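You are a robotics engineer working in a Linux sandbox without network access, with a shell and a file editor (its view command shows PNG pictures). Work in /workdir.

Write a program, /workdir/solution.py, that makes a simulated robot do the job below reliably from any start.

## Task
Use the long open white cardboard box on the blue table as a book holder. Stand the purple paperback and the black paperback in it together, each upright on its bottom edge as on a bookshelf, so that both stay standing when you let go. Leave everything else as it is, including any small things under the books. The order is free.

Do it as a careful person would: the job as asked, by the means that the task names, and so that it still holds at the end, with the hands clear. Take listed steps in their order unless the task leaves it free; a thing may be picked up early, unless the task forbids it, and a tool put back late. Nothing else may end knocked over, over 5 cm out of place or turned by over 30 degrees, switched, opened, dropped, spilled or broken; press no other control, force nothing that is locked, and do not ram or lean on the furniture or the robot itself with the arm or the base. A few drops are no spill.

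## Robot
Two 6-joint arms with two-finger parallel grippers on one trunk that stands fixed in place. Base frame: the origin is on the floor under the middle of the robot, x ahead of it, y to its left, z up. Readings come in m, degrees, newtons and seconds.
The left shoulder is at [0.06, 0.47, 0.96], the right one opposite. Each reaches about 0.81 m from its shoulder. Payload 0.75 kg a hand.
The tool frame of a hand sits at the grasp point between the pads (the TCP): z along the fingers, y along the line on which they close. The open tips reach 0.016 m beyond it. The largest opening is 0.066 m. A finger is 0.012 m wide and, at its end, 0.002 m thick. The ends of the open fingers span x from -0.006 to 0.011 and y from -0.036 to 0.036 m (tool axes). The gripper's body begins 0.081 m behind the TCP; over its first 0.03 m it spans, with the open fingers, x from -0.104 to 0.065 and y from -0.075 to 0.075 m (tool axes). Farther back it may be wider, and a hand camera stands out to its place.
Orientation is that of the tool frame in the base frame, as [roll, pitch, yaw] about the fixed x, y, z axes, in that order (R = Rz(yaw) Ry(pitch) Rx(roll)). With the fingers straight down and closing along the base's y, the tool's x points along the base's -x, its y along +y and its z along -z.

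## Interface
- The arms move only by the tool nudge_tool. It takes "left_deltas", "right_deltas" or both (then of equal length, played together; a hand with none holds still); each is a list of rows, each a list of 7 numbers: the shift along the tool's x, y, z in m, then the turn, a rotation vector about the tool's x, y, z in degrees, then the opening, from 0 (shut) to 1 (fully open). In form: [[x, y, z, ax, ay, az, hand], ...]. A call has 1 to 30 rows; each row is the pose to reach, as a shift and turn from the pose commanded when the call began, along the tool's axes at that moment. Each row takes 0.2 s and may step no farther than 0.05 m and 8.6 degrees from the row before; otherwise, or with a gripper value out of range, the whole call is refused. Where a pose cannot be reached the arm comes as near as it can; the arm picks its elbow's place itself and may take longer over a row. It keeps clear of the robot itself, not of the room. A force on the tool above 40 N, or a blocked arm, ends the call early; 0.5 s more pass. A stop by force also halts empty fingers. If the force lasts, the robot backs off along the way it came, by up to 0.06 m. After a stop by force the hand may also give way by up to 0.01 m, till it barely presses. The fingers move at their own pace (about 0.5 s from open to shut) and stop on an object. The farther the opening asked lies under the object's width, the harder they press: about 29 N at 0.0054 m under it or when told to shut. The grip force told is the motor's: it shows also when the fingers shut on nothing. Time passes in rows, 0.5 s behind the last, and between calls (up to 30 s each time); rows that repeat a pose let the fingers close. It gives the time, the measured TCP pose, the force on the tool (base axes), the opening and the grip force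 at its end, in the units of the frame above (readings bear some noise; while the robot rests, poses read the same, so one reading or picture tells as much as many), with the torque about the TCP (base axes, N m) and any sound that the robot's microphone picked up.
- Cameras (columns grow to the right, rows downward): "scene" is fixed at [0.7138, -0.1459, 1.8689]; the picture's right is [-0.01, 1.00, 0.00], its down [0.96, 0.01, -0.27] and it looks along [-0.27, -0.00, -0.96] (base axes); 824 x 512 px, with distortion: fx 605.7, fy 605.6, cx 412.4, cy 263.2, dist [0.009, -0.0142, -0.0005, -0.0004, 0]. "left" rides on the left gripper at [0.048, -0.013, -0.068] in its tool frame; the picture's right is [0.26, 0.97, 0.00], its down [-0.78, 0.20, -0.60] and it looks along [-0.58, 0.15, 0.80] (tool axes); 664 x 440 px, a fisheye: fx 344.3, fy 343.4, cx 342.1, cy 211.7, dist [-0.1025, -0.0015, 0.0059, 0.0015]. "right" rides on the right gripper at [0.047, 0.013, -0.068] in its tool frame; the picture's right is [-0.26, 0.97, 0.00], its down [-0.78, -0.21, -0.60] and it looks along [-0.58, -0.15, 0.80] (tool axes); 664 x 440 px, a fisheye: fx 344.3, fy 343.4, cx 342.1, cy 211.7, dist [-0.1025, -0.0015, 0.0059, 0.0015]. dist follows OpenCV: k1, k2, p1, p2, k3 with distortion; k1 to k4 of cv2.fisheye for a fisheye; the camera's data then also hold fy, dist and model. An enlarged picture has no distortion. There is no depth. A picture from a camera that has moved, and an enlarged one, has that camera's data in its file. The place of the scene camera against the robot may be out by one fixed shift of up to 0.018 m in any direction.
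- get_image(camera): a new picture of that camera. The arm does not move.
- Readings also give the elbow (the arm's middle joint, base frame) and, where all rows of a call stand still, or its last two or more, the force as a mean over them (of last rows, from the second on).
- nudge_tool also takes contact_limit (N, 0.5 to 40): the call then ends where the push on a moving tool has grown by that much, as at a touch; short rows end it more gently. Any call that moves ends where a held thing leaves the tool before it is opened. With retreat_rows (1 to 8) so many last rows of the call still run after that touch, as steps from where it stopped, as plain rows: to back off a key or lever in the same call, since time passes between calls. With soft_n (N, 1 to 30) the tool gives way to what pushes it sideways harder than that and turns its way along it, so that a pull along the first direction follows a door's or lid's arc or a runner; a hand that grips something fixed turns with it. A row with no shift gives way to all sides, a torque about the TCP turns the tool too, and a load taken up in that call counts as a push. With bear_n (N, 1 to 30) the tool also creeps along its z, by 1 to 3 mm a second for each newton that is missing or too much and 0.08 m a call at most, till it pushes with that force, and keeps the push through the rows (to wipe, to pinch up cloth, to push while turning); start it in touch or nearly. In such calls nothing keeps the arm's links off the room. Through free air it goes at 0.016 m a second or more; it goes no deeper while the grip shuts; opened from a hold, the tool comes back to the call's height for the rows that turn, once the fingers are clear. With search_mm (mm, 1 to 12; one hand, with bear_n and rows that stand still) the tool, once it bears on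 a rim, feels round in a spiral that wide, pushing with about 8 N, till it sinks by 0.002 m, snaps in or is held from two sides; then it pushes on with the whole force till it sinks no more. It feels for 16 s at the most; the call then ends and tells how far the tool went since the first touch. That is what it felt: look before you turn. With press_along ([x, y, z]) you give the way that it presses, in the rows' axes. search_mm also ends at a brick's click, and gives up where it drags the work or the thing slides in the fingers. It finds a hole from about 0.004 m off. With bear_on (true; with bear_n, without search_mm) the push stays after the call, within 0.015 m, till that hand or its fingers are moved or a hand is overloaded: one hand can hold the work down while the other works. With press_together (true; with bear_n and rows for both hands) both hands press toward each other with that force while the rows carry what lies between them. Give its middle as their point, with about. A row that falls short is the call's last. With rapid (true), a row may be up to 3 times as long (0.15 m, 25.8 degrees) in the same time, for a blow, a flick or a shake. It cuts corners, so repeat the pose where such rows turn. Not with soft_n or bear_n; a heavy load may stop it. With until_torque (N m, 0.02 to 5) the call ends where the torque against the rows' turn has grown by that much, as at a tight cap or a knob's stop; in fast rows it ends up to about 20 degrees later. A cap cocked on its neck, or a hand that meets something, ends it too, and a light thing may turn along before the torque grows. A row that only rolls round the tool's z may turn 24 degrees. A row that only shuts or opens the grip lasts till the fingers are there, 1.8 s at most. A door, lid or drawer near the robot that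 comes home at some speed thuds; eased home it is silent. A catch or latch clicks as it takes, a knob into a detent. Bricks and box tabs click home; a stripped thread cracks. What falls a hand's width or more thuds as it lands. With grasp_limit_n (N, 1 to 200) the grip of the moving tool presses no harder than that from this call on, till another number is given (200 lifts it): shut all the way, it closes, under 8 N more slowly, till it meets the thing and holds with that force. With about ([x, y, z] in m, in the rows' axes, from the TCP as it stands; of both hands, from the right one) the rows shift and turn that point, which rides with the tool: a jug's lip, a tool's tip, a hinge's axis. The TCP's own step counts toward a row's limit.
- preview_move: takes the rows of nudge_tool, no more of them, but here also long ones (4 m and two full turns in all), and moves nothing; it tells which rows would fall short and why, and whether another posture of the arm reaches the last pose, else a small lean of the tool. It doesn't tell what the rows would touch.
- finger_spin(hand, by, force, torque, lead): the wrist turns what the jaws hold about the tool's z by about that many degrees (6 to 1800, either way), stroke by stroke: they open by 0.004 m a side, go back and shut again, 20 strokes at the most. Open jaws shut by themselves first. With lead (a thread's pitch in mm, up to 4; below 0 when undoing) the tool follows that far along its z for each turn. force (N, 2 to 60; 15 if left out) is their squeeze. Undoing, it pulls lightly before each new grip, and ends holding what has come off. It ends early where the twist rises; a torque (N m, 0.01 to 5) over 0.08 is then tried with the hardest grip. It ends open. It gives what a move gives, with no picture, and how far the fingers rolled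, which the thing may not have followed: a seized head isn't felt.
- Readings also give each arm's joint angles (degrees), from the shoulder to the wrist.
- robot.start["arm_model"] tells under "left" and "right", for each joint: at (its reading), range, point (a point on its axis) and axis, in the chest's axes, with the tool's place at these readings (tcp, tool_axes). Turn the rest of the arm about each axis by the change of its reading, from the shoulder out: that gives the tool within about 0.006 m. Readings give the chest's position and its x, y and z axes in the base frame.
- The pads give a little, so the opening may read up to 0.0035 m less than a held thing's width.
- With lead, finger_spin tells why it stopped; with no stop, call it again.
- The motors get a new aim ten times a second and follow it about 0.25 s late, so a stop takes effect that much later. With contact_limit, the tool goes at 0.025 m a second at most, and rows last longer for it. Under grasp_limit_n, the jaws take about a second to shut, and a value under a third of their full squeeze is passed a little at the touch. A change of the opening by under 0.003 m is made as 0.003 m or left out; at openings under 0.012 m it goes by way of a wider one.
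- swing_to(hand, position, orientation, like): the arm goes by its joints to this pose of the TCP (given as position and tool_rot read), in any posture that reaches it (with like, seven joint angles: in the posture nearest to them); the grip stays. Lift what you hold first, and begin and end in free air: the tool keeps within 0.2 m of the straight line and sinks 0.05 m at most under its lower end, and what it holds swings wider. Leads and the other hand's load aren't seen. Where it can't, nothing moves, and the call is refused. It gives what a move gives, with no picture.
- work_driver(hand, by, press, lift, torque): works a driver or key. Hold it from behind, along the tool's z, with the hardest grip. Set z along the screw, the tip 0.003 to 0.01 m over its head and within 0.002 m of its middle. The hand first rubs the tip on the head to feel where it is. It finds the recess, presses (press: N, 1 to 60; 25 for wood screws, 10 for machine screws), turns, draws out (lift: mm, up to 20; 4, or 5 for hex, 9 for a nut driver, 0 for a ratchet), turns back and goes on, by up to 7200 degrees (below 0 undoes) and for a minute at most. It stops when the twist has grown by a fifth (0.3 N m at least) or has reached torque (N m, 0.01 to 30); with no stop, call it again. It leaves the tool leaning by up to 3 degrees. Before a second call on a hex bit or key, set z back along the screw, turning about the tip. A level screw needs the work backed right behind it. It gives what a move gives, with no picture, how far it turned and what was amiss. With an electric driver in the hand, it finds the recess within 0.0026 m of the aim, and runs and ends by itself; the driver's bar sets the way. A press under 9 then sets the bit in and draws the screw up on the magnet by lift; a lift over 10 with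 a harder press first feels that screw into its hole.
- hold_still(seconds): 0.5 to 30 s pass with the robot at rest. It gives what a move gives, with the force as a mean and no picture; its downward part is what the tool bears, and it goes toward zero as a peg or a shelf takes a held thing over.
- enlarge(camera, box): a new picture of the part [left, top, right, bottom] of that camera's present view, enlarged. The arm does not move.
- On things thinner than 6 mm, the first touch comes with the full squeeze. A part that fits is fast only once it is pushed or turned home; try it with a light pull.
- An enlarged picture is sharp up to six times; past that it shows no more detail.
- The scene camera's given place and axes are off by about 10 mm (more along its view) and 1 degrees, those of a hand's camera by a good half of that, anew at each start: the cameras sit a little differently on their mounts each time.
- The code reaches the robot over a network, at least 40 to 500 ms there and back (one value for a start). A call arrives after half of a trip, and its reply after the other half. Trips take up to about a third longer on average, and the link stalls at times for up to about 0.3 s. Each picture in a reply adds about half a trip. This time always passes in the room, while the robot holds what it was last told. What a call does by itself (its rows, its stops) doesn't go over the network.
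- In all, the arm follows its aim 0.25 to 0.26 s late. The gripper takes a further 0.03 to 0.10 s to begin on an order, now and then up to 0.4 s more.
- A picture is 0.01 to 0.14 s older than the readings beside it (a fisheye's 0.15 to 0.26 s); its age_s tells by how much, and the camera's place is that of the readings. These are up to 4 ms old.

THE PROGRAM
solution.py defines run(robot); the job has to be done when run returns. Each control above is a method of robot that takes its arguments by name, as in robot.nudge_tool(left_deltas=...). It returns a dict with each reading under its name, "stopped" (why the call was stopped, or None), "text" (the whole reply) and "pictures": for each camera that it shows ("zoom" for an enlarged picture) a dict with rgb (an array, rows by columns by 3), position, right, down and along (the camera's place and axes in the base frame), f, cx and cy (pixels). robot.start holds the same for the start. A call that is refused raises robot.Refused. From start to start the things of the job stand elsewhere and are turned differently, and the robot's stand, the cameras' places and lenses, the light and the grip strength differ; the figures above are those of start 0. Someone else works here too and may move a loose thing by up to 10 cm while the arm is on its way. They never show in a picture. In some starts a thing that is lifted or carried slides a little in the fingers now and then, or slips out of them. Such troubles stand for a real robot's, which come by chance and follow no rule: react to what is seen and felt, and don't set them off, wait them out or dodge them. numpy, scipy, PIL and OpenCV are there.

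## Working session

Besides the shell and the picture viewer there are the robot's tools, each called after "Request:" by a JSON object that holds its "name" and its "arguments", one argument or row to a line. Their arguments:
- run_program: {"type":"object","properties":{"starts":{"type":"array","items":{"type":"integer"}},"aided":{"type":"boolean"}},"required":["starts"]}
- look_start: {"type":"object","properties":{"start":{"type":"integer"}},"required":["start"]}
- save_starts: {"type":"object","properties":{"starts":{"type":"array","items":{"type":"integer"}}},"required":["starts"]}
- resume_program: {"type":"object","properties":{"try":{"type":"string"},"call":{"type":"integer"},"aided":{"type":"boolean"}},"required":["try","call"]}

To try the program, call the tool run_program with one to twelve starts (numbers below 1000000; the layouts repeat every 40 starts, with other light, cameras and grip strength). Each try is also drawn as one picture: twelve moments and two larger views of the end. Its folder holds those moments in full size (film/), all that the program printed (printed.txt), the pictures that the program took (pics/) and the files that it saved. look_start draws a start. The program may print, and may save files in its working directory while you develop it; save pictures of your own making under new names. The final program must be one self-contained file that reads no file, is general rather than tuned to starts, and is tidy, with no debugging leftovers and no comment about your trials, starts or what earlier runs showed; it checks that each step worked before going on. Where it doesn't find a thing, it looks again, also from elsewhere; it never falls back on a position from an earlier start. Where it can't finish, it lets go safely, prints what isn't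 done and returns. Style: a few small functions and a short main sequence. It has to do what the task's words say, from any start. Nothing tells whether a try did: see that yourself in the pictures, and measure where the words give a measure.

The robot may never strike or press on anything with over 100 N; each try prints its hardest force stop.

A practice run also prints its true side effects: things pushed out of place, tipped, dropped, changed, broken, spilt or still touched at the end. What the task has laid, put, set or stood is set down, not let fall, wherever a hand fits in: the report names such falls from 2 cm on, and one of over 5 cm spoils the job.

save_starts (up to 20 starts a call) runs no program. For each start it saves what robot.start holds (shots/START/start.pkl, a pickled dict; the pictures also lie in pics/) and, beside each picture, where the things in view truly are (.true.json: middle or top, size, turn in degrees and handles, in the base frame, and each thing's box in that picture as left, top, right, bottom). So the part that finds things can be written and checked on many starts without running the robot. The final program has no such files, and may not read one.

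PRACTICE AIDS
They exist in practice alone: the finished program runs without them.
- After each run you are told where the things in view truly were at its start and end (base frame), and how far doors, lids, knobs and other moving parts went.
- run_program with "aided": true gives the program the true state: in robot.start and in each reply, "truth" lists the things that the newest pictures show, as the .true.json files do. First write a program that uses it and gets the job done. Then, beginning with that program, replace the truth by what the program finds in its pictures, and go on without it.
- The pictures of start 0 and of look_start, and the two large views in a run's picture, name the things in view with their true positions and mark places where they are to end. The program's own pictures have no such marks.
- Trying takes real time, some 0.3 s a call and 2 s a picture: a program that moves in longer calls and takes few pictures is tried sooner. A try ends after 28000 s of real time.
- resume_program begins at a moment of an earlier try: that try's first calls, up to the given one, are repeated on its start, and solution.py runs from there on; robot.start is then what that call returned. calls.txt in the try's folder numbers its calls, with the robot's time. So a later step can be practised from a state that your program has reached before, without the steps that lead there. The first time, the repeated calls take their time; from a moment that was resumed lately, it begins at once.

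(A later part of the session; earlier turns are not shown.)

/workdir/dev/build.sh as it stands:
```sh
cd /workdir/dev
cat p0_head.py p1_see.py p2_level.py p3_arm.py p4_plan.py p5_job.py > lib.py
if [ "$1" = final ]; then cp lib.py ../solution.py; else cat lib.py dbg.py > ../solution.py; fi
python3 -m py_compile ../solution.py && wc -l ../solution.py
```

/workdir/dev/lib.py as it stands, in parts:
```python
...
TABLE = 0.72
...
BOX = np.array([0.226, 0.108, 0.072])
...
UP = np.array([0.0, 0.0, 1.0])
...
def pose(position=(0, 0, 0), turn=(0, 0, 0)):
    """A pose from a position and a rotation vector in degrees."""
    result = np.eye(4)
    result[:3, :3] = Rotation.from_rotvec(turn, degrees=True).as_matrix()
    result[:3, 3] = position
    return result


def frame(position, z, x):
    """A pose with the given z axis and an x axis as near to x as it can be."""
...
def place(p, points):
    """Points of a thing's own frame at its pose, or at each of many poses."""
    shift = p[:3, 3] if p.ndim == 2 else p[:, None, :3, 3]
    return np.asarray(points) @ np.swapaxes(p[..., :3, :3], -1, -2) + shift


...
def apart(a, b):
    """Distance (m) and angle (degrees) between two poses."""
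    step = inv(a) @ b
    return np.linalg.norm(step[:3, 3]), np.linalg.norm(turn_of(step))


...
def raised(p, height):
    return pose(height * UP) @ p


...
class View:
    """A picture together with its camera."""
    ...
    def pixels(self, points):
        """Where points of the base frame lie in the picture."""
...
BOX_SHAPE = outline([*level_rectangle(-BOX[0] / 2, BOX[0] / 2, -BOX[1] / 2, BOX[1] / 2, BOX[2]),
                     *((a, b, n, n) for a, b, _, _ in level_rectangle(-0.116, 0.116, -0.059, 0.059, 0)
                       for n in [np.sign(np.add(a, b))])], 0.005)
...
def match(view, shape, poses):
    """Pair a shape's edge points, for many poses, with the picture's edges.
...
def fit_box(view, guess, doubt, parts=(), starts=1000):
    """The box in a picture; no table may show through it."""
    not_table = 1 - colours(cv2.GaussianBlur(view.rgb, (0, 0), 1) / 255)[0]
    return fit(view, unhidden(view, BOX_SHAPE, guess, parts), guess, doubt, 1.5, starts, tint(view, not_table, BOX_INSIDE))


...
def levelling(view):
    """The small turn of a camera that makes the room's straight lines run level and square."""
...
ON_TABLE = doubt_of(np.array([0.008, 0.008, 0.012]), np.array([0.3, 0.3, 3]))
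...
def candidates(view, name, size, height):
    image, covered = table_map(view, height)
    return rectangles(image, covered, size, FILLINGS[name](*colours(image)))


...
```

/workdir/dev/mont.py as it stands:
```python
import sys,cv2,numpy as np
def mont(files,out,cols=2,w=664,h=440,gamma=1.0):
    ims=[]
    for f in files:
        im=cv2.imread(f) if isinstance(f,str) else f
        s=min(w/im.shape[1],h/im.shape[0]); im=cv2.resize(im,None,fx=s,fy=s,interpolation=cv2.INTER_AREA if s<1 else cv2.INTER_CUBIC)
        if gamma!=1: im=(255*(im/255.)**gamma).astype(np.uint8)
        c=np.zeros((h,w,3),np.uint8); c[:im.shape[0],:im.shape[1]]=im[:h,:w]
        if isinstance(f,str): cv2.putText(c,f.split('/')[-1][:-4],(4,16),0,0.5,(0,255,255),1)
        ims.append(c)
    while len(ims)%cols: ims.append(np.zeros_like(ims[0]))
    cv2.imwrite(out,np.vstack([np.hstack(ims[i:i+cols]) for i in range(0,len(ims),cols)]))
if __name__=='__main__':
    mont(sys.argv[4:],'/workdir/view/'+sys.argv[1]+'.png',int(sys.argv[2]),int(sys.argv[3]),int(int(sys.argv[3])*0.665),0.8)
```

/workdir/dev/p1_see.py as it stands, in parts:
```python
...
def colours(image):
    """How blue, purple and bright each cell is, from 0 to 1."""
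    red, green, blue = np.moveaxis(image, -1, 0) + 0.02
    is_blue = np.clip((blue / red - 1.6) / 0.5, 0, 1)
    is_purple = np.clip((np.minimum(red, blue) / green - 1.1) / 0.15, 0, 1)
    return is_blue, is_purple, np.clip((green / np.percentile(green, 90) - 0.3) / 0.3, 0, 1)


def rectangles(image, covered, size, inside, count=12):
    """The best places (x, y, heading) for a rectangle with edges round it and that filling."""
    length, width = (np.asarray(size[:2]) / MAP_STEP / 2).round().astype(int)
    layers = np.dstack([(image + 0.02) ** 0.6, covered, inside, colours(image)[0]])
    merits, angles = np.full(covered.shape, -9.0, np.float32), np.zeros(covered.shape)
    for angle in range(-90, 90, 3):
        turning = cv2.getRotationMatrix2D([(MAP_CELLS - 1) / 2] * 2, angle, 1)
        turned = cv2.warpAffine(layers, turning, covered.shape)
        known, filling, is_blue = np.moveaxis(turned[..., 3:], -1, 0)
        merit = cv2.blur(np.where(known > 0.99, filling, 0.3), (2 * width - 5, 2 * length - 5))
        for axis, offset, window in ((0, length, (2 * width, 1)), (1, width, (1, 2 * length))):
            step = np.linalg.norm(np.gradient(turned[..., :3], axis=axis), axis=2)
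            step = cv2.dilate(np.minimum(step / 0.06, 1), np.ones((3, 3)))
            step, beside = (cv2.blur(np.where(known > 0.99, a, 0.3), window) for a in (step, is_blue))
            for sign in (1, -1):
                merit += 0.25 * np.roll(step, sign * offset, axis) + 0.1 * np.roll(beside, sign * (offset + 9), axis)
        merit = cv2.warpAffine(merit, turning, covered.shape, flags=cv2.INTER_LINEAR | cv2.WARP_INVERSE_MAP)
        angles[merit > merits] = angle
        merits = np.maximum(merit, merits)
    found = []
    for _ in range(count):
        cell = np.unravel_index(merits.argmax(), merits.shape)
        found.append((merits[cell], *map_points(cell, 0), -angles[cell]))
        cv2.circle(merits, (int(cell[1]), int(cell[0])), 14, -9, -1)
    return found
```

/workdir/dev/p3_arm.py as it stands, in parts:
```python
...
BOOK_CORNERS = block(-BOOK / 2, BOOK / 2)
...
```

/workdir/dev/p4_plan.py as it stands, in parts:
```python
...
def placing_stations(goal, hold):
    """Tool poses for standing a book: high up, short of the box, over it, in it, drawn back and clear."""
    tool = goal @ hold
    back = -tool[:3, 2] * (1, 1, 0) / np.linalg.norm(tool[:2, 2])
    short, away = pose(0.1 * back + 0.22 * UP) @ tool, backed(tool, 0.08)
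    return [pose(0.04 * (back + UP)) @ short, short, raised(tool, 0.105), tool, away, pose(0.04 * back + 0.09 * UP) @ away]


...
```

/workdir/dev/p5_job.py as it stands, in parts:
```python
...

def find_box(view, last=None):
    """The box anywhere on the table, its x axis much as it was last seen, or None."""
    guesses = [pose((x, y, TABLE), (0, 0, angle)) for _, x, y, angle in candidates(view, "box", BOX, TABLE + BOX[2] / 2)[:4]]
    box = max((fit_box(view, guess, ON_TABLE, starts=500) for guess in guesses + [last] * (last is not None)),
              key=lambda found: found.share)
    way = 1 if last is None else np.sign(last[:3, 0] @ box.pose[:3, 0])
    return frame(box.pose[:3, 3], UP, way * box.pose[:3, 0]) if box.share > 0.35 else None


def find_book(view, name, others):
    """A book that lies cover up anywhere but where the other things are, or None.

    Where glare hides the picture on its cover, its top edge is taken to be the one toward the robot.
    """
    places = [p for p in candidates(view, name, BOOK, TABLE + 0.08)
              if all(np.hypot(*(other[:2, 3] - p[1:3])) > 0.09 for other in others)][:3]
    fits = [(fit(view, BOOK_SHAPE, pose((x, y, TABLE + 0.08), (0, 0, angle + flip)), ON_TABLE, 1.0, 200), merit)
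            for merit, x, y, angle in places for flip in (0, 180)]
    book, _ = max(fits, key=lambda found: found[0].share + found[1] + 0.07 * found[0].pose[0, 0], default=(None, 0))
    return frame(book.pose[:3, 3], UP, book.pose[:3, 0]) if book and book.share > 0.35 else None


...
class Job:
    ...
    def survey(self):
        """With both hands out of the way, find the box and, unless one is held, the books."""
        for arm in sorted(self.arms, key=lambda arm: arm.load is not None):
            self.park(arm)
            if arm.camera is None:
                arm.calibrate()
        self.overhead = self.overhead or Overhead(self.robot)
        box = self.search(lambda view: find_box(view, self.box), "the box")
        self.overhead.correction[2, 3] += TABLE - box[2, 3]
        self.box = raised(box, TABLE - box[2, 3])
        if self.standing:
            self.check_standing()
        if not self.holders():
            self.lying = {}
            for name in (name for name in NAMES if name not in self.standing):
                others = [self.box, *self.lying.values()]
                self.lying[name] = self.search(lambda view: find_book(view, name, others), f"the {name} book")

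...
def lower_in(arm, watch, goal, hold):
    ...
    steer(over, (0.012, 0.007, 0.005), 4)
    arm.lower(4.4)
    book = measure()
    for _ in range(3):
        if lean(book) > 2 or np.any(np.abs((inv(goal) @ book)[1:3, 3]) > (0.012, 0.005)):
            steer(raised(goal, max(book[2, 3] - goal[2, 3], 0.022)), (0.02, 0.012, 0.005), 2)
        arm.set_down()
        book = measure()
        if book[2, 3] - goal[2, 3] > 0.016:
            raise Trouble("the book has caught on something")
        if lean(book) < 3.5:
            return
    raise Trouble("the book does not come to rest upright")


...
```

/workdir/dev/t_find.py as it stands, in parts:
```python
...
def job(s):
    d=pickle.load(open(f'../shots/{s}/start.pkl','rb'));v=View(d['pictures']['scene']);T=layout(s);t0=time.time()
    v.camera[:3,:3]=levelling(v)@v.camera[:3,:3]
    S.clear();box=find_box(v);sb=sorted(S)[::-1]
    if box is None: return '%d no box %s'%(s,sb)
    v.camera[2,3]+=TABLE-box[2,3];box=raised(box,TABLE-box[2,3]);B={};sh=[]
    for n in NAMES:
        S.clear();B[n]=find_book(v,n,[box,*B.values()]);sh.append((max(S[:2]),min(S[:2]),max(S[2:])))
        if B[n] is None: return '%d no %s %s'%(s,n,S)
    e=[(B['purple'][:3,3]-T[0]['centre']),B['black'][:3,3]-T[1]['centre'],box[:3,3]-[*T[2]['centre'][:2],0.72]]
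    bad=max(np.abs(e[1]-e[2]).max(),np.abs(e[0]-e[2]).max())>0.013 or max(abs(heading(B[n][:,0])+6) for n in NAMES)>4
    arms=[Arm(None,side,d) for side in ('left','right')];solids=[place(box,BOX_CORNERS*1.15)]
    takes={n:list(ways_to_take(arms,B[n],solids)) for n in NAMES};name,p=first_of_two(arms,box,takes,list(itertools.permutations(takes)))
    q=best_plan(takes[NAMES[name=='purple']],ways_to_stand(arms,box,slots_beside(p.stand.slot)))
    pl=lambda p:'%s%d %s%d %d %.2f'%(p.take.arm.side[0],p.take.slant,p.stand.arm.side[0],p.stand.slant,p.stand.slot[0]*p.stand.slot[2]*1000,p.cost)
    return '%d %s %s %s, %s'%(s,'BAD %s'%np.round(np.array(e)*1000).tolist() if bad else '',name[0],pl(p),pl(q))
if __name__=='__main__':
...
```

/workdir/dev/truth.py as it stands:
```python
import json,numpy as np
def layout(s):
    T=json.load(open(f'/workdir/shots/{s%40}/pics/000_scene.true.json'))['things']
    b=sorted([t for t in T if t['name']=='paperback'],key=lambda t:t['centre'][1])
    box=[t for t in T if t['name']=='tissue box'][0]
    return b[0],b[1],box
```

View /workdir/view/a.png

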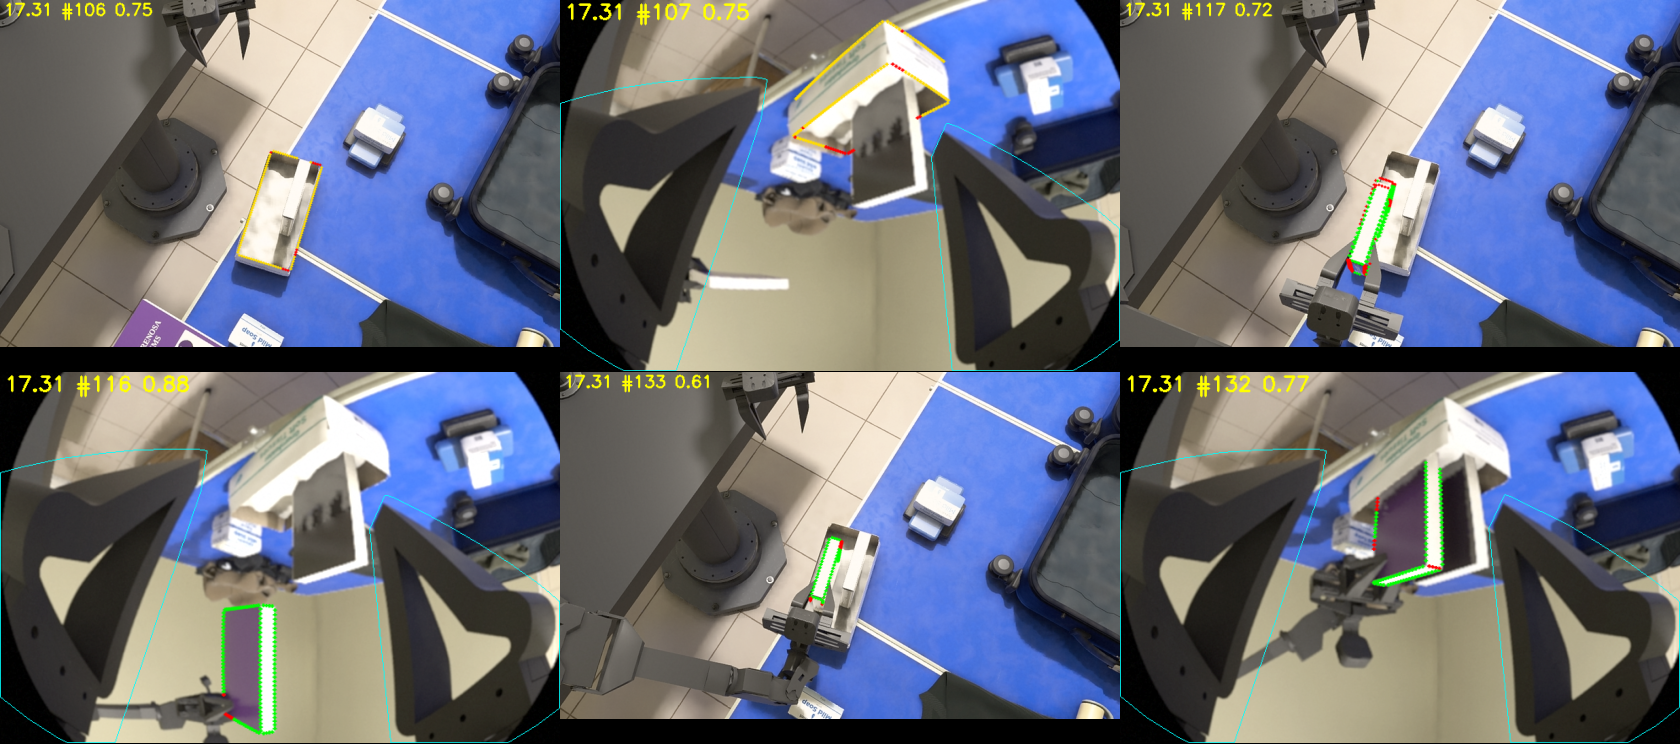

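```bash
cd /workdir/dev; cat > t_z.py <<'E'
import glob,re,numpy as np,pickle
from lib import *
np.set_printoptions(suppress=True,precision=1,linewidth=200)
R=[]
for f in sorted(glob.glob('../runs/01[347]_*/trace.txt')):
    pos={};first=False;fits=[];cur=None
    for l in open(f):
        m=re.match(r' +#(\d+) t\d+ ([lr]) (\S+) p\[(.*?)\]',l)
        if m: pos[m[2]]=np.array(m[4].split(),float)
        m=re.match(r'#\d+ (left|right)',l)
        if m: w=m[1][0]
        m=re.match(r' +fit (\S+) \w+ share (\S+) n\d+ at \[(.*?)\]',l)
        if m:
            p=np.array(m[3].split(),float)
            if m[1]=='fit_box<__init__': 
                if not first: box=p
                first=True;fits=[]
            elif m[1] in('both<see','fit_upright<both'): fits.append((m[1],float(m[2]),p))
        m=re.match(r'SEEN.*err \[(.*?)\].*foot (\S+)',l)
        if m:
            e=np.array(m[1].split(),float)
            if first and len(fits)==4 and abs(e).max()<25:
                k=0 if fits[0][1]+fits[1][1]>=fits[2][1]+fits[3][1] else 2
                u=(box-pos[w])*(1,1,0);u/=np.linalg.norm(u);d=(fits[k+1][2]-fits[k][2])*1000
                cur=[d@u,e[2],e[2]];R.append(cur)
            elif first: cur=None
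            elif cur and int(m[2])<5: cur[2]=e[2]
            first=False;fits=[]
R=np.array(R);print(R[np.argsort(R[:,0])].T)
for j in (1,2):
    c=np.polyfit(R[:,0],R[:,j],1);print(c.round(2).tolist(),R[:,j].std(),(R[:,j]-np.polyval(c,R[:,0])).std())
E
python3 t_z.py
```

```text
[[-20.  -19.  -17.7 -16.5 -15.  -14.5 -14.4 -14.1 -12.6 -12.5 -12.2 -12.  -11.9  -8.6  -8.5  -6.2  -5.2  -4.5  -4.1  -3.8  -3.6  -3.5  -3.3  -3.   -2.9  -1.3  -1.3  -1.1  -0.8  -0.7   0.2   0.6
    0.8   1.4   3.1   5.    6.7   8.5  12.5]
 [ -3.   -2.   -1.    2.   -3.   -0.    2.   -1.   -1.   -1.   -1.   -0.    1.    0.    3.   21.   -2.   -3.   -1.    8.    1.    1.    1.   -0.   -2.   -2.   -1.    2.    2.   -0.   -0.    2.
    1.    5.    2.    4.    6.    7.   18. ]
 [ -2.    3.    0.    4.   -2.   -0.    3.   -1.   -1.   -1.   -3.    1.    3.    2.    3.   21.   -2.   -3.    0.   11.   -6.    6.   -1.    1.   -4.   -6.    1.    6.   -7.   -2.   -1.    1.
    5.   10.    1.    2.    3.    6.   15. ]]
[0.29, 3.29] 4.895488940423823 4.32916940178379
[0.17, 2.66] 5.449788733396807 5.276104322924164
```

```bash
cd /workdir/dev; ls ../runs/017_start24/pics | grep scene.png | sed -n 8,12p; cat > t_fb.py <<'E'
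from lib import *
import json,sys,glob
from mont import mont
def load(f):
    d=json.load(open(f.replace('.png','.json')));d=d.get('camera',d);d={k:(np.array(v) if isinstance(v,list) else v) for k,v in d.items()};d['rgb']=cv2.imread(f)[...,::-1].copy();return View(d)
if __name__=='__main__':
    f=sys.argv[1];v=load(f);v.camera[:3,:3]=levelling(v)@v.camera[:3,:3];im=v.rgb[...,::-1].copy()
    for m,x,y,a in candidates(v,'box',BOX,TABLE+BOX[2]/2)[:6]:
        r=fit_box(v,pose((x,y,TABLE),(0,0,a)),ON_TABLE,starts=500);print(round(float(m),2),np.round([x,y,a],2),round(r.share,2))
        for q in v.pixels(place(r.pose,BOX_SHAPE[0])): cv2.circle(im,tuple(q.astype(int).tolist()),1,(0,255,0),-1)
    cv2.imwrite('/workdir/view/a.png',im)
E
grep -E "^#17[0-9] scene" ../runs/017_start24/trace.txt | cut -c1-12; ls ../runs/017_start24/pics | grep "17._"
```

```text
091_scene.png
146_scene.png
207_scene.png
209_scene.png
210_scene.png
#170 scene p
#178 scene p
#179 scene p
172_right.json
172_right.png
173_zoom.json
173_zoom.png
177_right.json
177_right.png
178_zoom.json
178_zoom.png
```

```bash
cd /workdir/dev; python3 t_fb.py ../runs/017_start24/pics/207_scene.png
```

```text
2.27 [  0.54  -0.   -66.  ] 0.52
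2.07 [ 0.29  0.59 -0.  ] 0.61
1.97 [ 5.5e-01 -4.0e-02 -6.6e+01] 0.49
1.88 [ 0.3   0.48 -0.  ] 0.33
1.87 [ 0.29  0.23 -0.  ] 0.46
1.87 [ 0.3   0.41 -0.  ] 0.33
```

View /workdir/view/a.png

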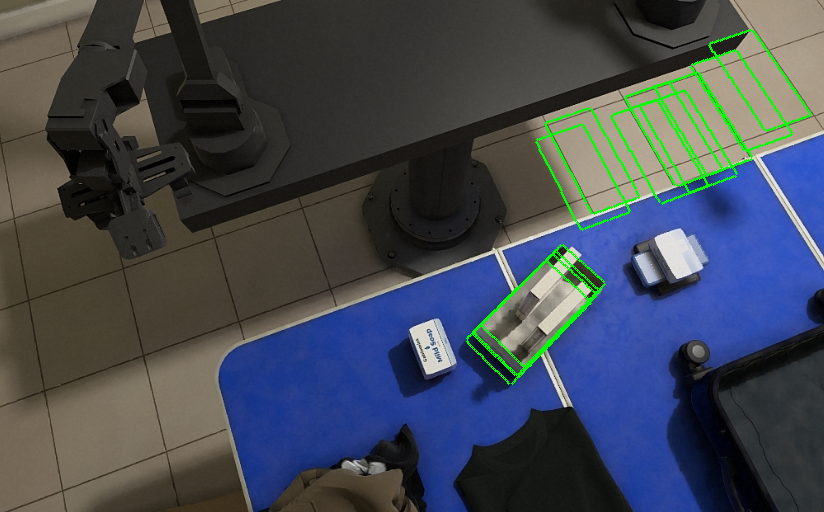

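```bash
cd /workdir/dev; python3 - <<'E'
s=open('p1_see.py').read()
s=s.replace('''def rectangles(image, covered, size, inside, count=12):
    """The best places (x, y, heading) for a rectangle with edges round it and that filling."""
''','''def table_top(image):
    """Which cells lie within the outline of the blue table."""
    blue = cv2.morphologyEx((colours(image)[0] > 0.5).astype(np.uint8), cv2.MORPH_OPEN, np.ones((11, 11)))
    return blue.any() and cv2.fillConvexPoly(blue, cv2.convexHull(cv2.findNonZero(blue)), 1) > 0


def rectangles(image, covered, size, inside, count=12):
    """The best places (merit, x, y, heading) on the table for a rectangle with edges round it and that filling."""
''')
s=s.replace('''    found = []
    for _ in range(count):
''','''    found, merits = [], np.where(table_top(image), merits, -9)
    while len(found) < count and merits.max() > 0:
''')
open('p1_see.py','w').write(s)
s=open('p5_job.py').read()
old=s[s.index('def find_box(view'):s.index('def find_book(')]
s=s.replace(old,'''def find_box(view, last=None, standing=()):
    """The box with these books in it, or None; once it is known, only near to where it was and turned much alike."""
    places = candidates(view, "box", BOX, TABLE + BOX[2] / 2)
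    guesses = [(pose((x, y, TABLE), (0, 0, angle)), merit) for merit, x, y, angle in places]
    if last is not None:
        near = [(frame(guess[:3, 3], UP, guess[:3, 0] * (guess[:3, 0] @ last[:3, 0])), 0) for guess, _ in guesses
                if apart(guess, last)[0] < 0.15]
        guesses = [(last, 0.1), *near]
    fits = [(fit_box(view, guess, ON_TABLE, [place(guess @ book, BOOK_CORNERS) for book in standing], 500), merit)
            for guess, merit in guesses[:4]]
    box, _ = max(fits, key=lambda found: found[0].share + 0.3 * found[1], default=(None, 0))
    return frame(box.pose[:3, 3], UP, box.pose[:3, 0]) if box and box.share > 0.4 else None


''')
s=s.replace("find_box(view, self.box)","find_box(view, self.box, self.standing.values())")
s=s.replace("if book[2, 3] - goal[2, 3] > 0.016:","if book[2, 3] - goal[2, 3] > BOX[2] / 2:")
open('p5_job.py','w').write(s)
s=open('p4_plan.py').read()
s=s.replace("raised(tool, 0.105)","raised(tool, 0.115)")
open('p4_plan.py','w').write(s)
s=open('t_find.py').read()
s=s.replace("return '%d %s %s %s, %s'%(s,'BAD %s'%np.round(np.array(e)*1000).tolist() if bad else '',name[0],pl(p),pl(q))","return '%d %s %s %s'%(s,'BAD %s'%np.round(np.array(e)*1000).tolist() if bad else '',sb[:2],[x[0] for x in sh])")
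open('t_find.py','w').write(s)
E
sh build.sh; OMP_NUM_THREADS=1 python3 t_find.py 0 40 | paste - - -
```

```text
1148 ../solution.py
0  [0.76, 0.46] [0.8, 0.58]	1  [0.7, 0.59] [0.73, 0.56]	2  [0.8, 0.32] [0.77, 0.7]
3  [0.73, 0.56] [0.77, 0.71]	4  [0.83, 0.25] [0.77, 0.79]	5  [0.8, 0.5] [0.75, 0.64]
6  [0.87, 0.43] [0.88, 0.71]	7  [0.87, 0.57] [0.88, 0.73]	8  [0.83, 0.39] [0.86, 0.87]
9  [0.72, 0.4] [0.86, 0.84]	10  [0.82, 0.19] [0.79, 0.72]	11  [0.86, 0.44] [0.84, 0.84]
12  [0.86, 0.61] [0.87, 0.83]	13  [0.7, 0.33] [0.78, 0.66]	14  [0.78, 0.49] [0.8, 0.57]
15  [0.7, 0.53] [0.8, 0.64]	16  [0.71, 0.42] [0.78, 0.53]	17  [0.85, 0.67] [0.68, 0.88]
18  [0.83, 0.42] [0.71, 0.69]	19  [0.83, 0.29] [0.9, 0.68]	20  [0.78, 0.46] [0.8, 0.58]
21  [0.8, 0.32] [0.8, 0.63]	22  [0.82, 0.36] [0.83, 0.57]	23  [0.73, 0.33] [0.72, 0.58]
24  [0.67, 0.54] [0.81, 0.66]	25  [0.83, 0.56] [0.84, 0.61]	26  [0.8, 0.27] [0.8, 0.67]
27  [0.83, 0.77] [0.76, 0.7]	28  [0.87, 0.44] [0.81, 0.51]	29  [0.81, 0.55] [0.83, 0.69]
30  [0.77, 0.49] [0.73, 0.6]	31  [0.77, 0.3] [0.82, 0.73]	32  [0.77, 0.41] [0.76, 0.75]
33  [0.77, 0.31] [0.8, 0.52]	34  [0.84, 0.42] [0.87, 0.68]	35  [0.85, 0.43] [0.85, 0.66]
36  [0.67, 0.25] [0.81, 0.71]	37  [0.71, 0.46] [0.89, 0.72]	38  [0.79, 0.39] [0.83, 0.76]
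39  [0.72, 0.46] [0.82, 0.66]		
```

Request:
{"name": "run_program", "arguments": {
  "starts": [33,34,35,36,37,38,39,104,200,281,342,457],
  "aided": true
}}

```text
start 33: the program ran to its end; ended at 324 s after 192 calls; force stops 0; side effects: none; picture: runs/018_start33/film.png
truly, at the start (base frame, m): paperback middle [0.551, -0.188, 0.799], turned 88.0 degrees; tissue box middle [0.493, 0.071, 0.756], turned -10.0 degrees; paperback middle [0.55, 0.307, 0.799], turned 88.0 degrees; power bank middle [0.55, 0.3, 0.746], turned -180.0 degrees; wallet middle [0.55, 0.3, 0.729], turned 180.0 degrees
truly, at the end (base frame, m): paperback middle [0.515, 0.08, 0.812], turned 79.0 degrees; tissue box middle [0.493, 0.071, 0.756], turned -10.0 degrees; paperback middle [0.473, 0.038, 0.812], turned 80.0 degrees
truly, parts that move: back left wheel turns from 0 (shut) to 360 (open) degrees: -0 at the start, -0 to -0 on the way, -0 at the end; back left castor turns from 0 (shut) to 360 (open) degrees: 2.2 at the start, 2.2 to 2.2 on the way, 2.2 at the end; back right wheel turns from 0 (shut) to 360 (open) degrees: 0 at the start, 0 to 0 on the way, 0 at the end; back right castor turns from 0 (shut) to 360 (open) degrees: -2.2 at the start, -2.2 to -2.2 on the way, -2.2 at the end; lid inner wheel turns from 0 (shut) to 360 (open) degrees: 0 at the start, 0 to 0 on the way, 0 at the end; lid inner castor turns from 0 (shut) to 360 (open) degrees: 1.9 at the start, 1.9 to 1.9 on the way, 1.9 at the end
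Both books stand in the box.

start 34: the program ran to its end; ended at 262 s after 176 calls; force stops 0; side effects: none; picture: runs/018_start34/film.png
truly, at the start (base frame, m): paperback middle [0.551, -0.288, 0.799], turned 88.0 degrees; tissue box middle [0.582, -0.016, 0.756], turned -124.0 degrees; paperback middle [0.55, 0.207, 0.799], turned 88.0 degrees; soap box middle [0.55, 0.2, 0.771], turned 180.0 degrees; power bank middle [0.55, 0.2, 0.746], turned -180.0 degrees; soap box middle [0.55, -0.3, 0.771], turned 180.0 degrees; wallet middle [0.55, 0.2, 0.729], turned 180.0 degrees; soap box middle [0.55, -0.3, 0.737], turned 180.0 degrees; back left wheel middle [0.728, 0.149, 0.754], turned to -0.0 degrees (shut 0.0, open 360.0); back left castor middle [0.748, 0.139, 0.754], turned to 2.2 degrees (shut 0.0, open 360.0)
truly, at the end (base frame, m): paperback middle [0.625, -0.014, 0.812], turned -35.0 degrees; tissue box middle [0.582, -0.016, 0.756], turned -124.0 degrees; paperback middle [0.565, -0.004, 0.812], turned -34.0 degrees
truly, parts that move: back left wheel turns from 0 (shut) to 360 (open) degrees: -0 at the start, -0 to -0 on the way, -0 at the end; back left castor turns from 0 (shut) to 360 (open) degrees: 2.2 at the start, 2.2 to 2.2 on the way, 2.2 at the end; back right wheel turns from 0 (shut) to 360 (open) degrees: 0 at the start, 0 to 0 on the way, 0 at the end; back right castor turns from 0 (shut) to 360 (open) degrees: -2.2 at the start, -2.2 to -2.2 on the way, -2.2 at the end; lid inner wheel turns from 0 (shut) to 360 (open) degrees: 0 at the start, 0 to 0 on the way, 0 at the end; lid inner castor turns from 0 (shut) to 360 (open) degrees: 1.9 at the start, 1.9 to 1.9 on the way, 1.9 at the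 end; grey lint roller roll turns from 0 (shut) to 360 (open) degrees: -0.7 at the start, -0.7 to -0.7 on the way, -0.7 at the end
Both books stand in the box.

start 35: the program ran to its end; ended at 493 s after 374 calls; force stops 13, the hardest at 58 N; side effects: none; picture: runs/018_start35/film.png
truly, at the start (base frame, m): paperback middle [0.551, -0.288, 0.799], turned 88.0 degrees; tissue box middle [0.519, -0.074, 0.756], turned -132.0 degrees; paperback middle [0.55, 0.207, 0.799], turned 88.0 degrees; soap box middle [0.55, 0.2, 0.771], turned 180.0 degrees; power bank middle [0.55, 0.2, 0.746], turned -180.0 degrees; wallet middle [0.55, 0.2, 0.729], turned 180.0 degrees
truly, at the end (base frame, m): paperback middle [0.553, -0.08, 0.812], turned -44.0 degrees; tissue box middle [0.519, -0.074, 0.756], turned -132.0 degrees; paperback middle [0.478, -0.495, 0.731], turned 107.0 degrees; soap box middle [0.55, 0.2, 0.771], turned 180.0 degrees; power bank middle [0.55, 0.2, 0.746], turned 180.0 degrees; wallet middle [0.55, 0.2, 0.729], turned 180.0 degrees; back left wheel middle [0.728, 0.149, 0.754], turned to -0.0 degrees (shut 0.0, open 360.0); back left castor middle [0.748, 0.139, 0.754], turned to 2.2 degrees (shut 0.0, open 360.0); back right wheel middle [0.728, 0.445, 0.754], turned to 0.0 degrees (shut 0.0, open 360.0)
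truly, parts that move: back right wheel turns from 0 (shut) to 360 (open) degrees: 0 at the start, 0 to 0 on the way, 0 at the end; back right castor turns from 0 (shut) to 360 (open) degrees: -2.2 at the start, -2.2 to -2.2 on the way, -2.2 at the end; lid inner wheel turns from 0 (shut) to 360 (open) degrees: 0 at the start, 0 to 0 on the way, 0 at the end; lid inner castor turns from 0 (shut) to 360 (open) degrees: 1.9 at the start, 1.9 to 1.9 on the way, 1.9 at the end; back left wheel turns from 0 (shut) to 360 (open) degrees: -0 at the start, -0 to -0 on the way, -0 at the end; back left castor turns from 0 (shut) to 360 (open) degrees: 2.2 at the start, 2.2 to 2.2 on the way, 2.2 at the end
refused after 51
TROUBLE #149 the right hand does not hold the book check_grip<grasp<hand_over<fetch
refused after 205
refused after 224
TROUBLE #229 the book is not to be seen at the box see<g<measure<lower_in<stand
TROUBLE #241 the right arm stopped: stopped (right hand): the held thing left the tool; the commanded pose is now the measured one call<swing<travel<travel<park<survey<g
refused after 260
refused after 261
refused after 262
TROUBLE #263 the left arm stopped: stopped (left hand): the force on the tool passed its limit at 41 N (the readings are from after the stop);  call<swing<travel<travel<grasp<take<fetch
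TROUBLE #292 the right arm stopped: stopped in row 3 (right hand): the force on the tool passed its limit at 58 N (the readings are from after  call<shift<go<grasp<take<fetch
refused after 309
refused after 310
refused after 311
TROUBLE #312 the left arm stopped: stopped (left hand): the force on the tool passed its limit at 40 N (the readings are from after the stop);  call<swing<travel<travel<grasp<take<fetch
refused after 328
refused after 329
refused after 330
TROUBLE #331 the left arm stopped: stopped (left hand): the force on the tool passed its limit at 40 N (the readings are from after the stop);  call<swing<travel<travel<grasp<take<fetch
refused after 347
refused after 348
refused after 349
TROUBLE #350 the left arm stopped: stopped (left hand): the force on the tool passed its limit at 40 N (the readings are from after the stop);  call<swing<travel<travel<grasp<take<fetch
Not done: the black book does not stand in the box

start 36: the program ran to its end; ended at 272 s after 190 calls; force stops 0; side effects: none; picture: runs/018_start36/film.png
truly, at the start (base frame, m): paperback middle [0.502, -0.239, 0.802], turned 0.0 degrees; tissue box middle [0.466, -0.078, 0.756], turned 55.0 degrees; paperback middle [0.5, 0.257, 0.799], turned 88.0 degrees; soap box middle [0.5, 0.25, 0.771], turned 180.0 degrees; soap box middle [0.5, -0.25, 0.737], turned -180.0 degrees; power bank middle [0.5, 0.25, 0.746], turned -180.0 degrees; wallet middle [0.5, 0.25, 0.729], turned 180.0 degrees
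truly, at the end (base frame, m): paperback middle [0.492, -0.075, 0.812], turned -32.0 degrees; tissue box middle [0.466, -0.078, 0.756], turned 55.0 degrees; paperback middle [0.43, -0.061, 0.812], turned -34.0 degrees
truly, parts that move: back left wheel turns from 0 (shut) to 360 (open) degrees: -0 at the start, -0 to -0 on the way, -0 at the end; back right wheel turns from 0 (shut) to 360 (open) degrees: 0 at the start, 0 to 0 on the way, 0 at the end; back right castor turns from 0 (shut) to 360 (open) degrees: -2.2 at the start, -2.2 to -2.2 on the way, -2.2 at the end; lid inner wheel turns from 0 (shut) to 360 (open) degrees: 0 at the start, 0 to 0 on the way, 0 at the end; lid inner castor turns from 0 (shut) to 360 (open) degrees: 1.9 at the start, 1.9 to 1.9 on the way, 1.9 at the end; back left castor turns from 0 (shut) to 360 (open) degrees: 2.2 at the start, 2.2 to 2.2 on the way, 2.2 at the end; lid outer wheel turns from 0 (shut) to 360 (open) degrees: -0 at the start, -0 to -0 on the way, -0 at the end
refused after 147
Both books stand in the box.

start 37: the program ran to its end; ended at 286 s after 188 calls; force stops 0; side effects: none; picture: runs/018_start37/film.png
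truly, at the start (base frame, m): paperback middle [0.551, -0.238, 0.799], turned 88.0 degrees; tissue box middle [0.51, 0.021, 0.756], turned 65.0 degrees; paperback middle [0.55, 0.257, 0.799], turned 88.0 degrees; soap box middle [0.55, -0.25, 0.737], turned 180.0 degrees; soap box middle [0.55, 0.25, 0.771], turned 180.0 degrees; power bank middle [0.55, 0.25, 0.746], turned -180.0 degrees; wallet middle [0.55, 0.25, 0.729], turned 180.0 degrees
truly, at the end (base frame, m): paperback middle [0.495, 0.019, 0.812], turned -26.0 degrees; tissue box middle [0.51, 0.021, 0.756], turned 65.0 degrees; paperback middle [0.55, 0.028, 0.812], turned -25.0 degrees
truly, parts that move: lid inner wheel turns from 0 (shut) to 360 (open) degrees: 0 at the start, 0 to 0 on the way, 0 at the end; lid inner castor turns from 0 (shut) to 360 (open) degrees: 1.9 at the start, 1.9 to 1.9 on the way, 1.9 at the end; back right wheel turns from 0 (shut) to 360 (open) degrees: 0 at the start, 0 to 0 on the way, 0 at the end; back right castor turns from 0 (shut) to 360 (open) degrees: -2.2 at the start, -2.2 to -2.2 on the way, -2.2 at the end; lid outer wheel turns from 0 (shut) to 360 (open) degrees: -0 at the start, -0 to -0 on the way, -0 at the end; back left wheel turns from 0 (shut) to 360 (open) degrees: -0 at the start, -0 to -0 on the way, -0 at the end; back left castor turns from 0 (shut) to 360 (open) degrees: 2.2 at the start, 2.2 to 2.2 on the way, 2.2 at the end
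Both books stand in the box.

start 38: the program ran to its end; ended at 269 s after 194 calls; force stops 0; side effects: none; picture: runs/018_start38/film.png
truly, at the start (base frame, m): paperback middle [0.501, -0.188, 0.799], turned 88.0 degrees; tissue box middle [0.44, -0.016, 0.756], turned -161.0 degrees; paperback middle [0.5, 0.307, 0.799], turned 88.0 degrees; soap box middle [0.5, 0.3, 0.771], turned -180.0 degrees; power bank middle [0.5, 0.3, 0.746], turned -180.0 degrees; wallet middle [0.5, 0.3, 0.729], turned -180.0 degrees; soap box middle [0.5, -0.2, 0.737], turned -180.0 degrees; back left wheel middle [0.678, 0.249, 0.754], turned to -0.0 degrees (shut 0.0, open 360.0); back left castor middle [0.698, 0.239, 0.754], turned to 2.2 degrees (shut 0.0, open 360.0)
truly, at the end (base frame, m): paperback middle [0.428, 0.017, 0.812], turned -71.0 degrees; tissue box middle [0.44, -0.016, 0.756], turned -161.0 degrees; paperback middle [0.472, -0.018, 0.812], turned -70.0 degrees
truly, parts that move: back left wheel turns from 0 (shut) to 360 (open) degrees: -0 at the start, -0 to -0 on the way, -0 at the end; back left castor turns from 0 (shut) to 360 (open) degrees: 2.2 at the start, 2.2 to 2.2 on the way, 2.2 at the end; back right wheel turns from 0 (shut) to 360 (open) degrees: 0 at the start, 0 to 0 on the way, 0 at the end; back right castor turns from 0 (shut) to 360 (open) degrees: -2.2 at the start, -2.2 to -2.2 on the way, -2.2 at the end; lid inner wheel turns from 0 (shut) to 360 (open) degrees: 0 at the start, 0 to 0 on the way, 0 at the end; lid inner castor turns from 0 (shut) to 360 (open) degrees: 1.9 at the start, 1.9 to 1.9 on the way, 1.9 at the end
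Both books stand in the box.

start 39: the program ran to its end; ended at 279 s after 192 calls; force stops 0; side effects: none; picture: runs/018_start39/film.png
truly, at the start (base frame, m): paperback middle [0.601, -0.238, 0.799], turned 88.0 degrees; tissue box middle [0.602, -0.02, 0.756], turned 119.0 degrees; paperback middle [0.6, 0.257, 0.799], turned 88.0 degrees; power bank middle [0.6, 0.25, 0.746], turned -180.0 degrees; wallet middle [0.6, 0.25, 0.729], turned 180.0 degrees
truly, at the end (base frame, m): paperback middle [0.633, -0.016, 0.812], turned 29.0 degrees; tissue box middle [0.602, -0.02, 0.756], turned 119.0 degrees; paperback middle [0.585, -0.022, 0.812], turned 29.0 degrees
truly, parts that move: back left wheel turns from 0 (shut) to 360 (open) degrees: -0 at the start, -0 to -0 on the way, -0 at the end; back left castor turns from 0 (shut) to 360 (open) degrees: 2.2 at the start, 2.2 to 2.2 on the way, 2.2 at the end; back right wheel turns from 0 (shut) to 360 (open) degrees: 0 at the start, 0 to 0 on the way, 0 at the end; back right castor turns from 0 (shut) to 360 (open) degrees: -2.2 at the start, -2.2 to -2.2 on the way, -2.2 at the end; lid inner castor turns from 0 (shut) to 360 (open) degrees: 1.9 at the start, 1.9 to 1.9 on the way, 1.9 at the end; lid inner wheel turns from 0 (shut) to 360 (open) degrees: 0 at the start, 0 to 0 on the way, 0 at the end
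Both books stand in the box.

start 104: the program ran to its end; ended at 269 s after 191 calls; force stops 0; side effects: none; picture: runs/018_start104/film.png
truly, at the start (base frame, m): paperback middle [0.551, -0.238, 0.799], turned 88.0 degrees; tissue box middle [0.553, -0.034, 0.756], turned -67.0 degrees; paperback middle [0.55, 0.257, 0.799], turned 88.0 degrees; soap box middle [0.55, -0.25, 0.737], turned 180.0 degrees; soap box middle [0.55, 0.25, 0.771], turned 180.0 degrees; power bank middle [0.55, 0.25, 0.746], turned -180.0 degrees; wallet middle [0.55, 0.25, 0.729], turned 180.0 degrees
truly, at the end (base frame, m): paperback middle [0.583, -0.04, 0.812], turned 25.0 degrees; tissue box middle [0.553, -0.034, 0.756], turned -66.0 degrees; paperback middle [0.527, -0.025, 0.812], turned 24.0 degrees
truly, parts that move: back left wheel turns from 0 (shut) to 360 (open) degrees: -0 at the start, -0 to -0 on the way, -0 at the end; back left castor turns from 0 (shut) to 360 (open) degrees: 2.2 at the start, 2.2 to 2.2 on the way, 2.2 at the end; back right wheel turns from 0 (shut) to 360 (open) degrees: 0 at the start, 0 to 0 on the way, 0 at the end; back right castor turns from 0 (shut) to 360 (open) degrees: -2.2 at the start, -2.2 to -2.2 on the way, -2.2 at the end; lid inner wheel turns from 0 (shut) to 360 (open) degrees: 0 at the start, 0 to 0 on the way, 0 at the end; lid inner castor turns from 0 (shut) to 360 (open) degrees: 1.9 at the start, 1.9 to 1.9 on the way, 1.9 at the end; lid outer wheel turns from 0 (shut) to 360 (open) degrees: -0 at the start, -0 to -0 on the way, -0 at the end; lid outer castor turns from 0 (shut) to 360 (open) degrees: -2 at the start, -2 to -2 on the way, -2 at the end
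Both books stand in the box.

start 200: the program ran to its end; ended at 273 s after 166 calls; force stops 0; side effects: none; picture: runs/018_start200/film.png
truly, at the start (base frame, m): paperback middle [0.551, -0.188, 0.799], turned 88.0 degrees; tissue box middle [0.527, 0.01, 0.756], turned 96.0 degrees; paperback middle [0.55, 0.307, 0.799], turned 88.0 degrees; soap box middle [0.55, 0.3, 0.771], turned 180.0 degrees; power bank middle [0.55, 0.3, 0.746], turned -180.0 degrees; wallet middle [0.55, 0.3, 0.729], turned 180.0 degrees
truly, at the end (base frame, m): paperback middle [0.504, -0.006, 0.812], turned 6.0 degrees; tissue box middle [0.527, 0.01, 0.756], turned 96.0 degrees; paperback middle [0.551, 0.024, 0.812], turned 2.0 degrees
truly, parts that move: lid inner wheel turns from 0 (shut) to 360 (open) degrees: 0 at the start, 0 to 0 on the way, 0 at the end; lid inner castor turns from 0 (shut) to 360 (open) degrees: 1.9 at the start, 1.9 to 1.9 on the way, 1.9 at the end; back right wheel turns from 0 (shut) to 360 (open) degrees: 0 at the start, 0 to 0 on the way, 0 at the end; back right castor turns from 0 (shut) to 360 (open) degrees: -2.2 at the start, -2.2 to -2.2 on the way, -2.2 at the end; back left wheel turns from 0 (shut) to 360 (open) degrees: -0 at the start, -0 to -0 on the way, -0 at the end; back left castor turns from 0 (shut) to 360 (open) degrees: 2.2 at the start, 2.2 to 2.2 on the way, 2.2 at the end
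Both books stand in the box.

start 281: the program ran to its end; ended at 242 s after 176 calls; force stops 0; side effects: none; picture: runs/018_start281/film.png
truly, at the start (base frame, m): paperback middle [0.601, -0.238, 0.799], turned 88.0 degrees; tissue box middle [0.593, 0.099, 0.756], turned 0.0 degrees; paperback middle [0.6, 0.257, 0.799], turned 88.0 degrees; power bank middle [0.6, 0.25, 0.746], turned -180.0 degrees; wallet middle [0.6, 0.25, 0.729], turned 180.0 degrees
truly, at the end (base frame, m): paperback middle [0.583, 0.08, 0.812], turned 93.0 degrees; tissue box middle [0.593, 0.099, 0.756], turned 0.0 degrees; paperback middle [0.611, 0.127, 0.812], turned 91.0 degrees
truly, parts that move: back right wheel turns from 0 (shut) to 360 (open) degrees: 0 at the start, 0 to 0 on the way, 0 at the end; back right castor turns from 0 (shut) to 360 (open) degrees: -2.2 at the start, -2.2 to -2.2 on the way, -2.2 at the end; lid inner wheel turns from 0 (shut) to 360 (open) degrees: 0 at the start, 0 to 0 on the way, 0 at the end; lid inner castor turns from 0 (shut) to 360 (open) degrees: 1.9 at the start, 1.9 to 1.9 on the way, 1.9 at the end; back left wheel turns from 0 (shut) to 360 (open) degrees: -0 at the start, -0 to -0 on the way, -0 at the end; back left castor turns from 0 (shut) to 360 (open) degrees: 2.2 at the start, 2.2 to 2.2 on the way, 2.2 at the end
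refused after 37
Both books stand in the box.

start 342: the program ran to its end; ended at 230 s after 151 calls; force stops 0; side effects: none; picture: runs/018_start342/film.png
truly, at the start (base frame, m): paperback middle [0.551, -0.188, 0.799], turned 88.0 degrees; tissue box middle [0.585, 0.005, 0.756], turned -176.0 degrees; paperback middle [0.55, 0.307, 0.799], turned 88.0 degrees; power bank middle [0.55, 0.3, 0.746], turned -180.0 degrees; wallet middle [0.55, 0.3, 0.729], turned 180.0 degrees; back left wheel middle [0.728, 0.249, 0.754], turned to -0.0 degrees (shut 0.0, open 360.0)
truly, at the end (base frame, m): paperback middle [0.596, -0.019, 0.812], turned -86.0 degrees; tissue box middle [0.585, 0.005, 0.756], turned -176.0 degrees; paperback middle [0.568, 0.021, 0.812], turned 93.0 degrees
truly, parts that move: back left wheel turns from 0 (shut) to 360 (open) degrees: -0 at the start, -0 to -0 on the way, -0 at the end; back right wheel turns from 0 (shut) to 360 (open) degrees: 0 at the start, 0 to 0 on the way, 0 at the end; back right castor turns from 0 (shut) to 360 (open) degrees: -2.2 at the start, -2.2 to -2.2 on the way, -2.2 at the end; back left castor turns from 0 (shut) to 360 (open) degrees: 2.2 at the start, 2.2 to 2.2 on the way, 2.2 at the end
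Both books stand in the box.

start 457: the program ran to its end; ended at 294 s after 199 calls; force stops 0; side effects: none; picture: runs/018_start457/film.png
truly, at the start (base frame, m): paperback middle [0.551, -0.239, 0.802], turned -93.0 degrees; tissue box middle [0.598, -0.079, 0.756], turned -94.0 degrees; paperback middle [0.55, 0.257, 0.799], turned 88.0 degrees; soap box middle [0.55, 0.25, 0.771], turned 180.0 degrees; power bank middle [0.55, 0.25, 0.746], turned -180.0 degrees; wallet middle [0.55, 0.25, 0.729], turned 180.0 degrees; soap box middle [0.55, -0.25, 0.771], turned -180.0 degrees; soap box middle [0.55, -0.25, 0.737], turned -180.0 degrees; back left wheel middle [0.728, 0.199, 0.754], turned to -0.0 degrees (shut 0.0, open 360.0); back left castor middle [0.748, 0.189, 0.754], turned to 2.2 degrees (shut 0.0, open 360.0)
truly, at the end (base frame, m): paperback middle [0.571, -0.105, 0.812], turned -4.0 degrees; tissue box middle [0.598, -0.079, 0.756], turned -94.0 degrees; paperback middle [0.621, -0.074, 0.812], turned -3.0 degrees
truly, parts that move: back left wheel turns from 0 (shut) to 360 (open) degrees: -0 at the start, -0 to -0 on the way, -0 at the end; back left castor turns from 0 (shut) to 360 (open) degrees: 2.2 at the start, 2.2 to 2.2 on the way, 2.2 at the end; back right wheel turns from 0 (shut) to 360 (open) degrees: 0 at the start, 0 to 0 on the way, 0 at the end; lid inner wheel turns from 0 (shut) to 360 (open) degrees: 0 at the start, 0 to 0 on the way, 0 at the end; lid inner castor turns from 0 (shut) to 360 (open) degrees: 1.9 at the start, 1.9 to 1.9 on the way, 1.9 at the end; back right castor turns from 0 (shut) to 360 (open) degrees: -2.2 at the start, -2.2 to -2.2 on the way, -2.2 at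 the end; lid outer wheel turns from 0 (shut) to 360 (open) degrees: -0 at the start, -0 to -0 on the way, -0 at the end; grey lint roller roll turns from 0 (shut) to 360 (open) degrees: -0.7 at the start, -0.7 to -0.7 on the way, -0.7 at the end
Both books stand in the box.
```

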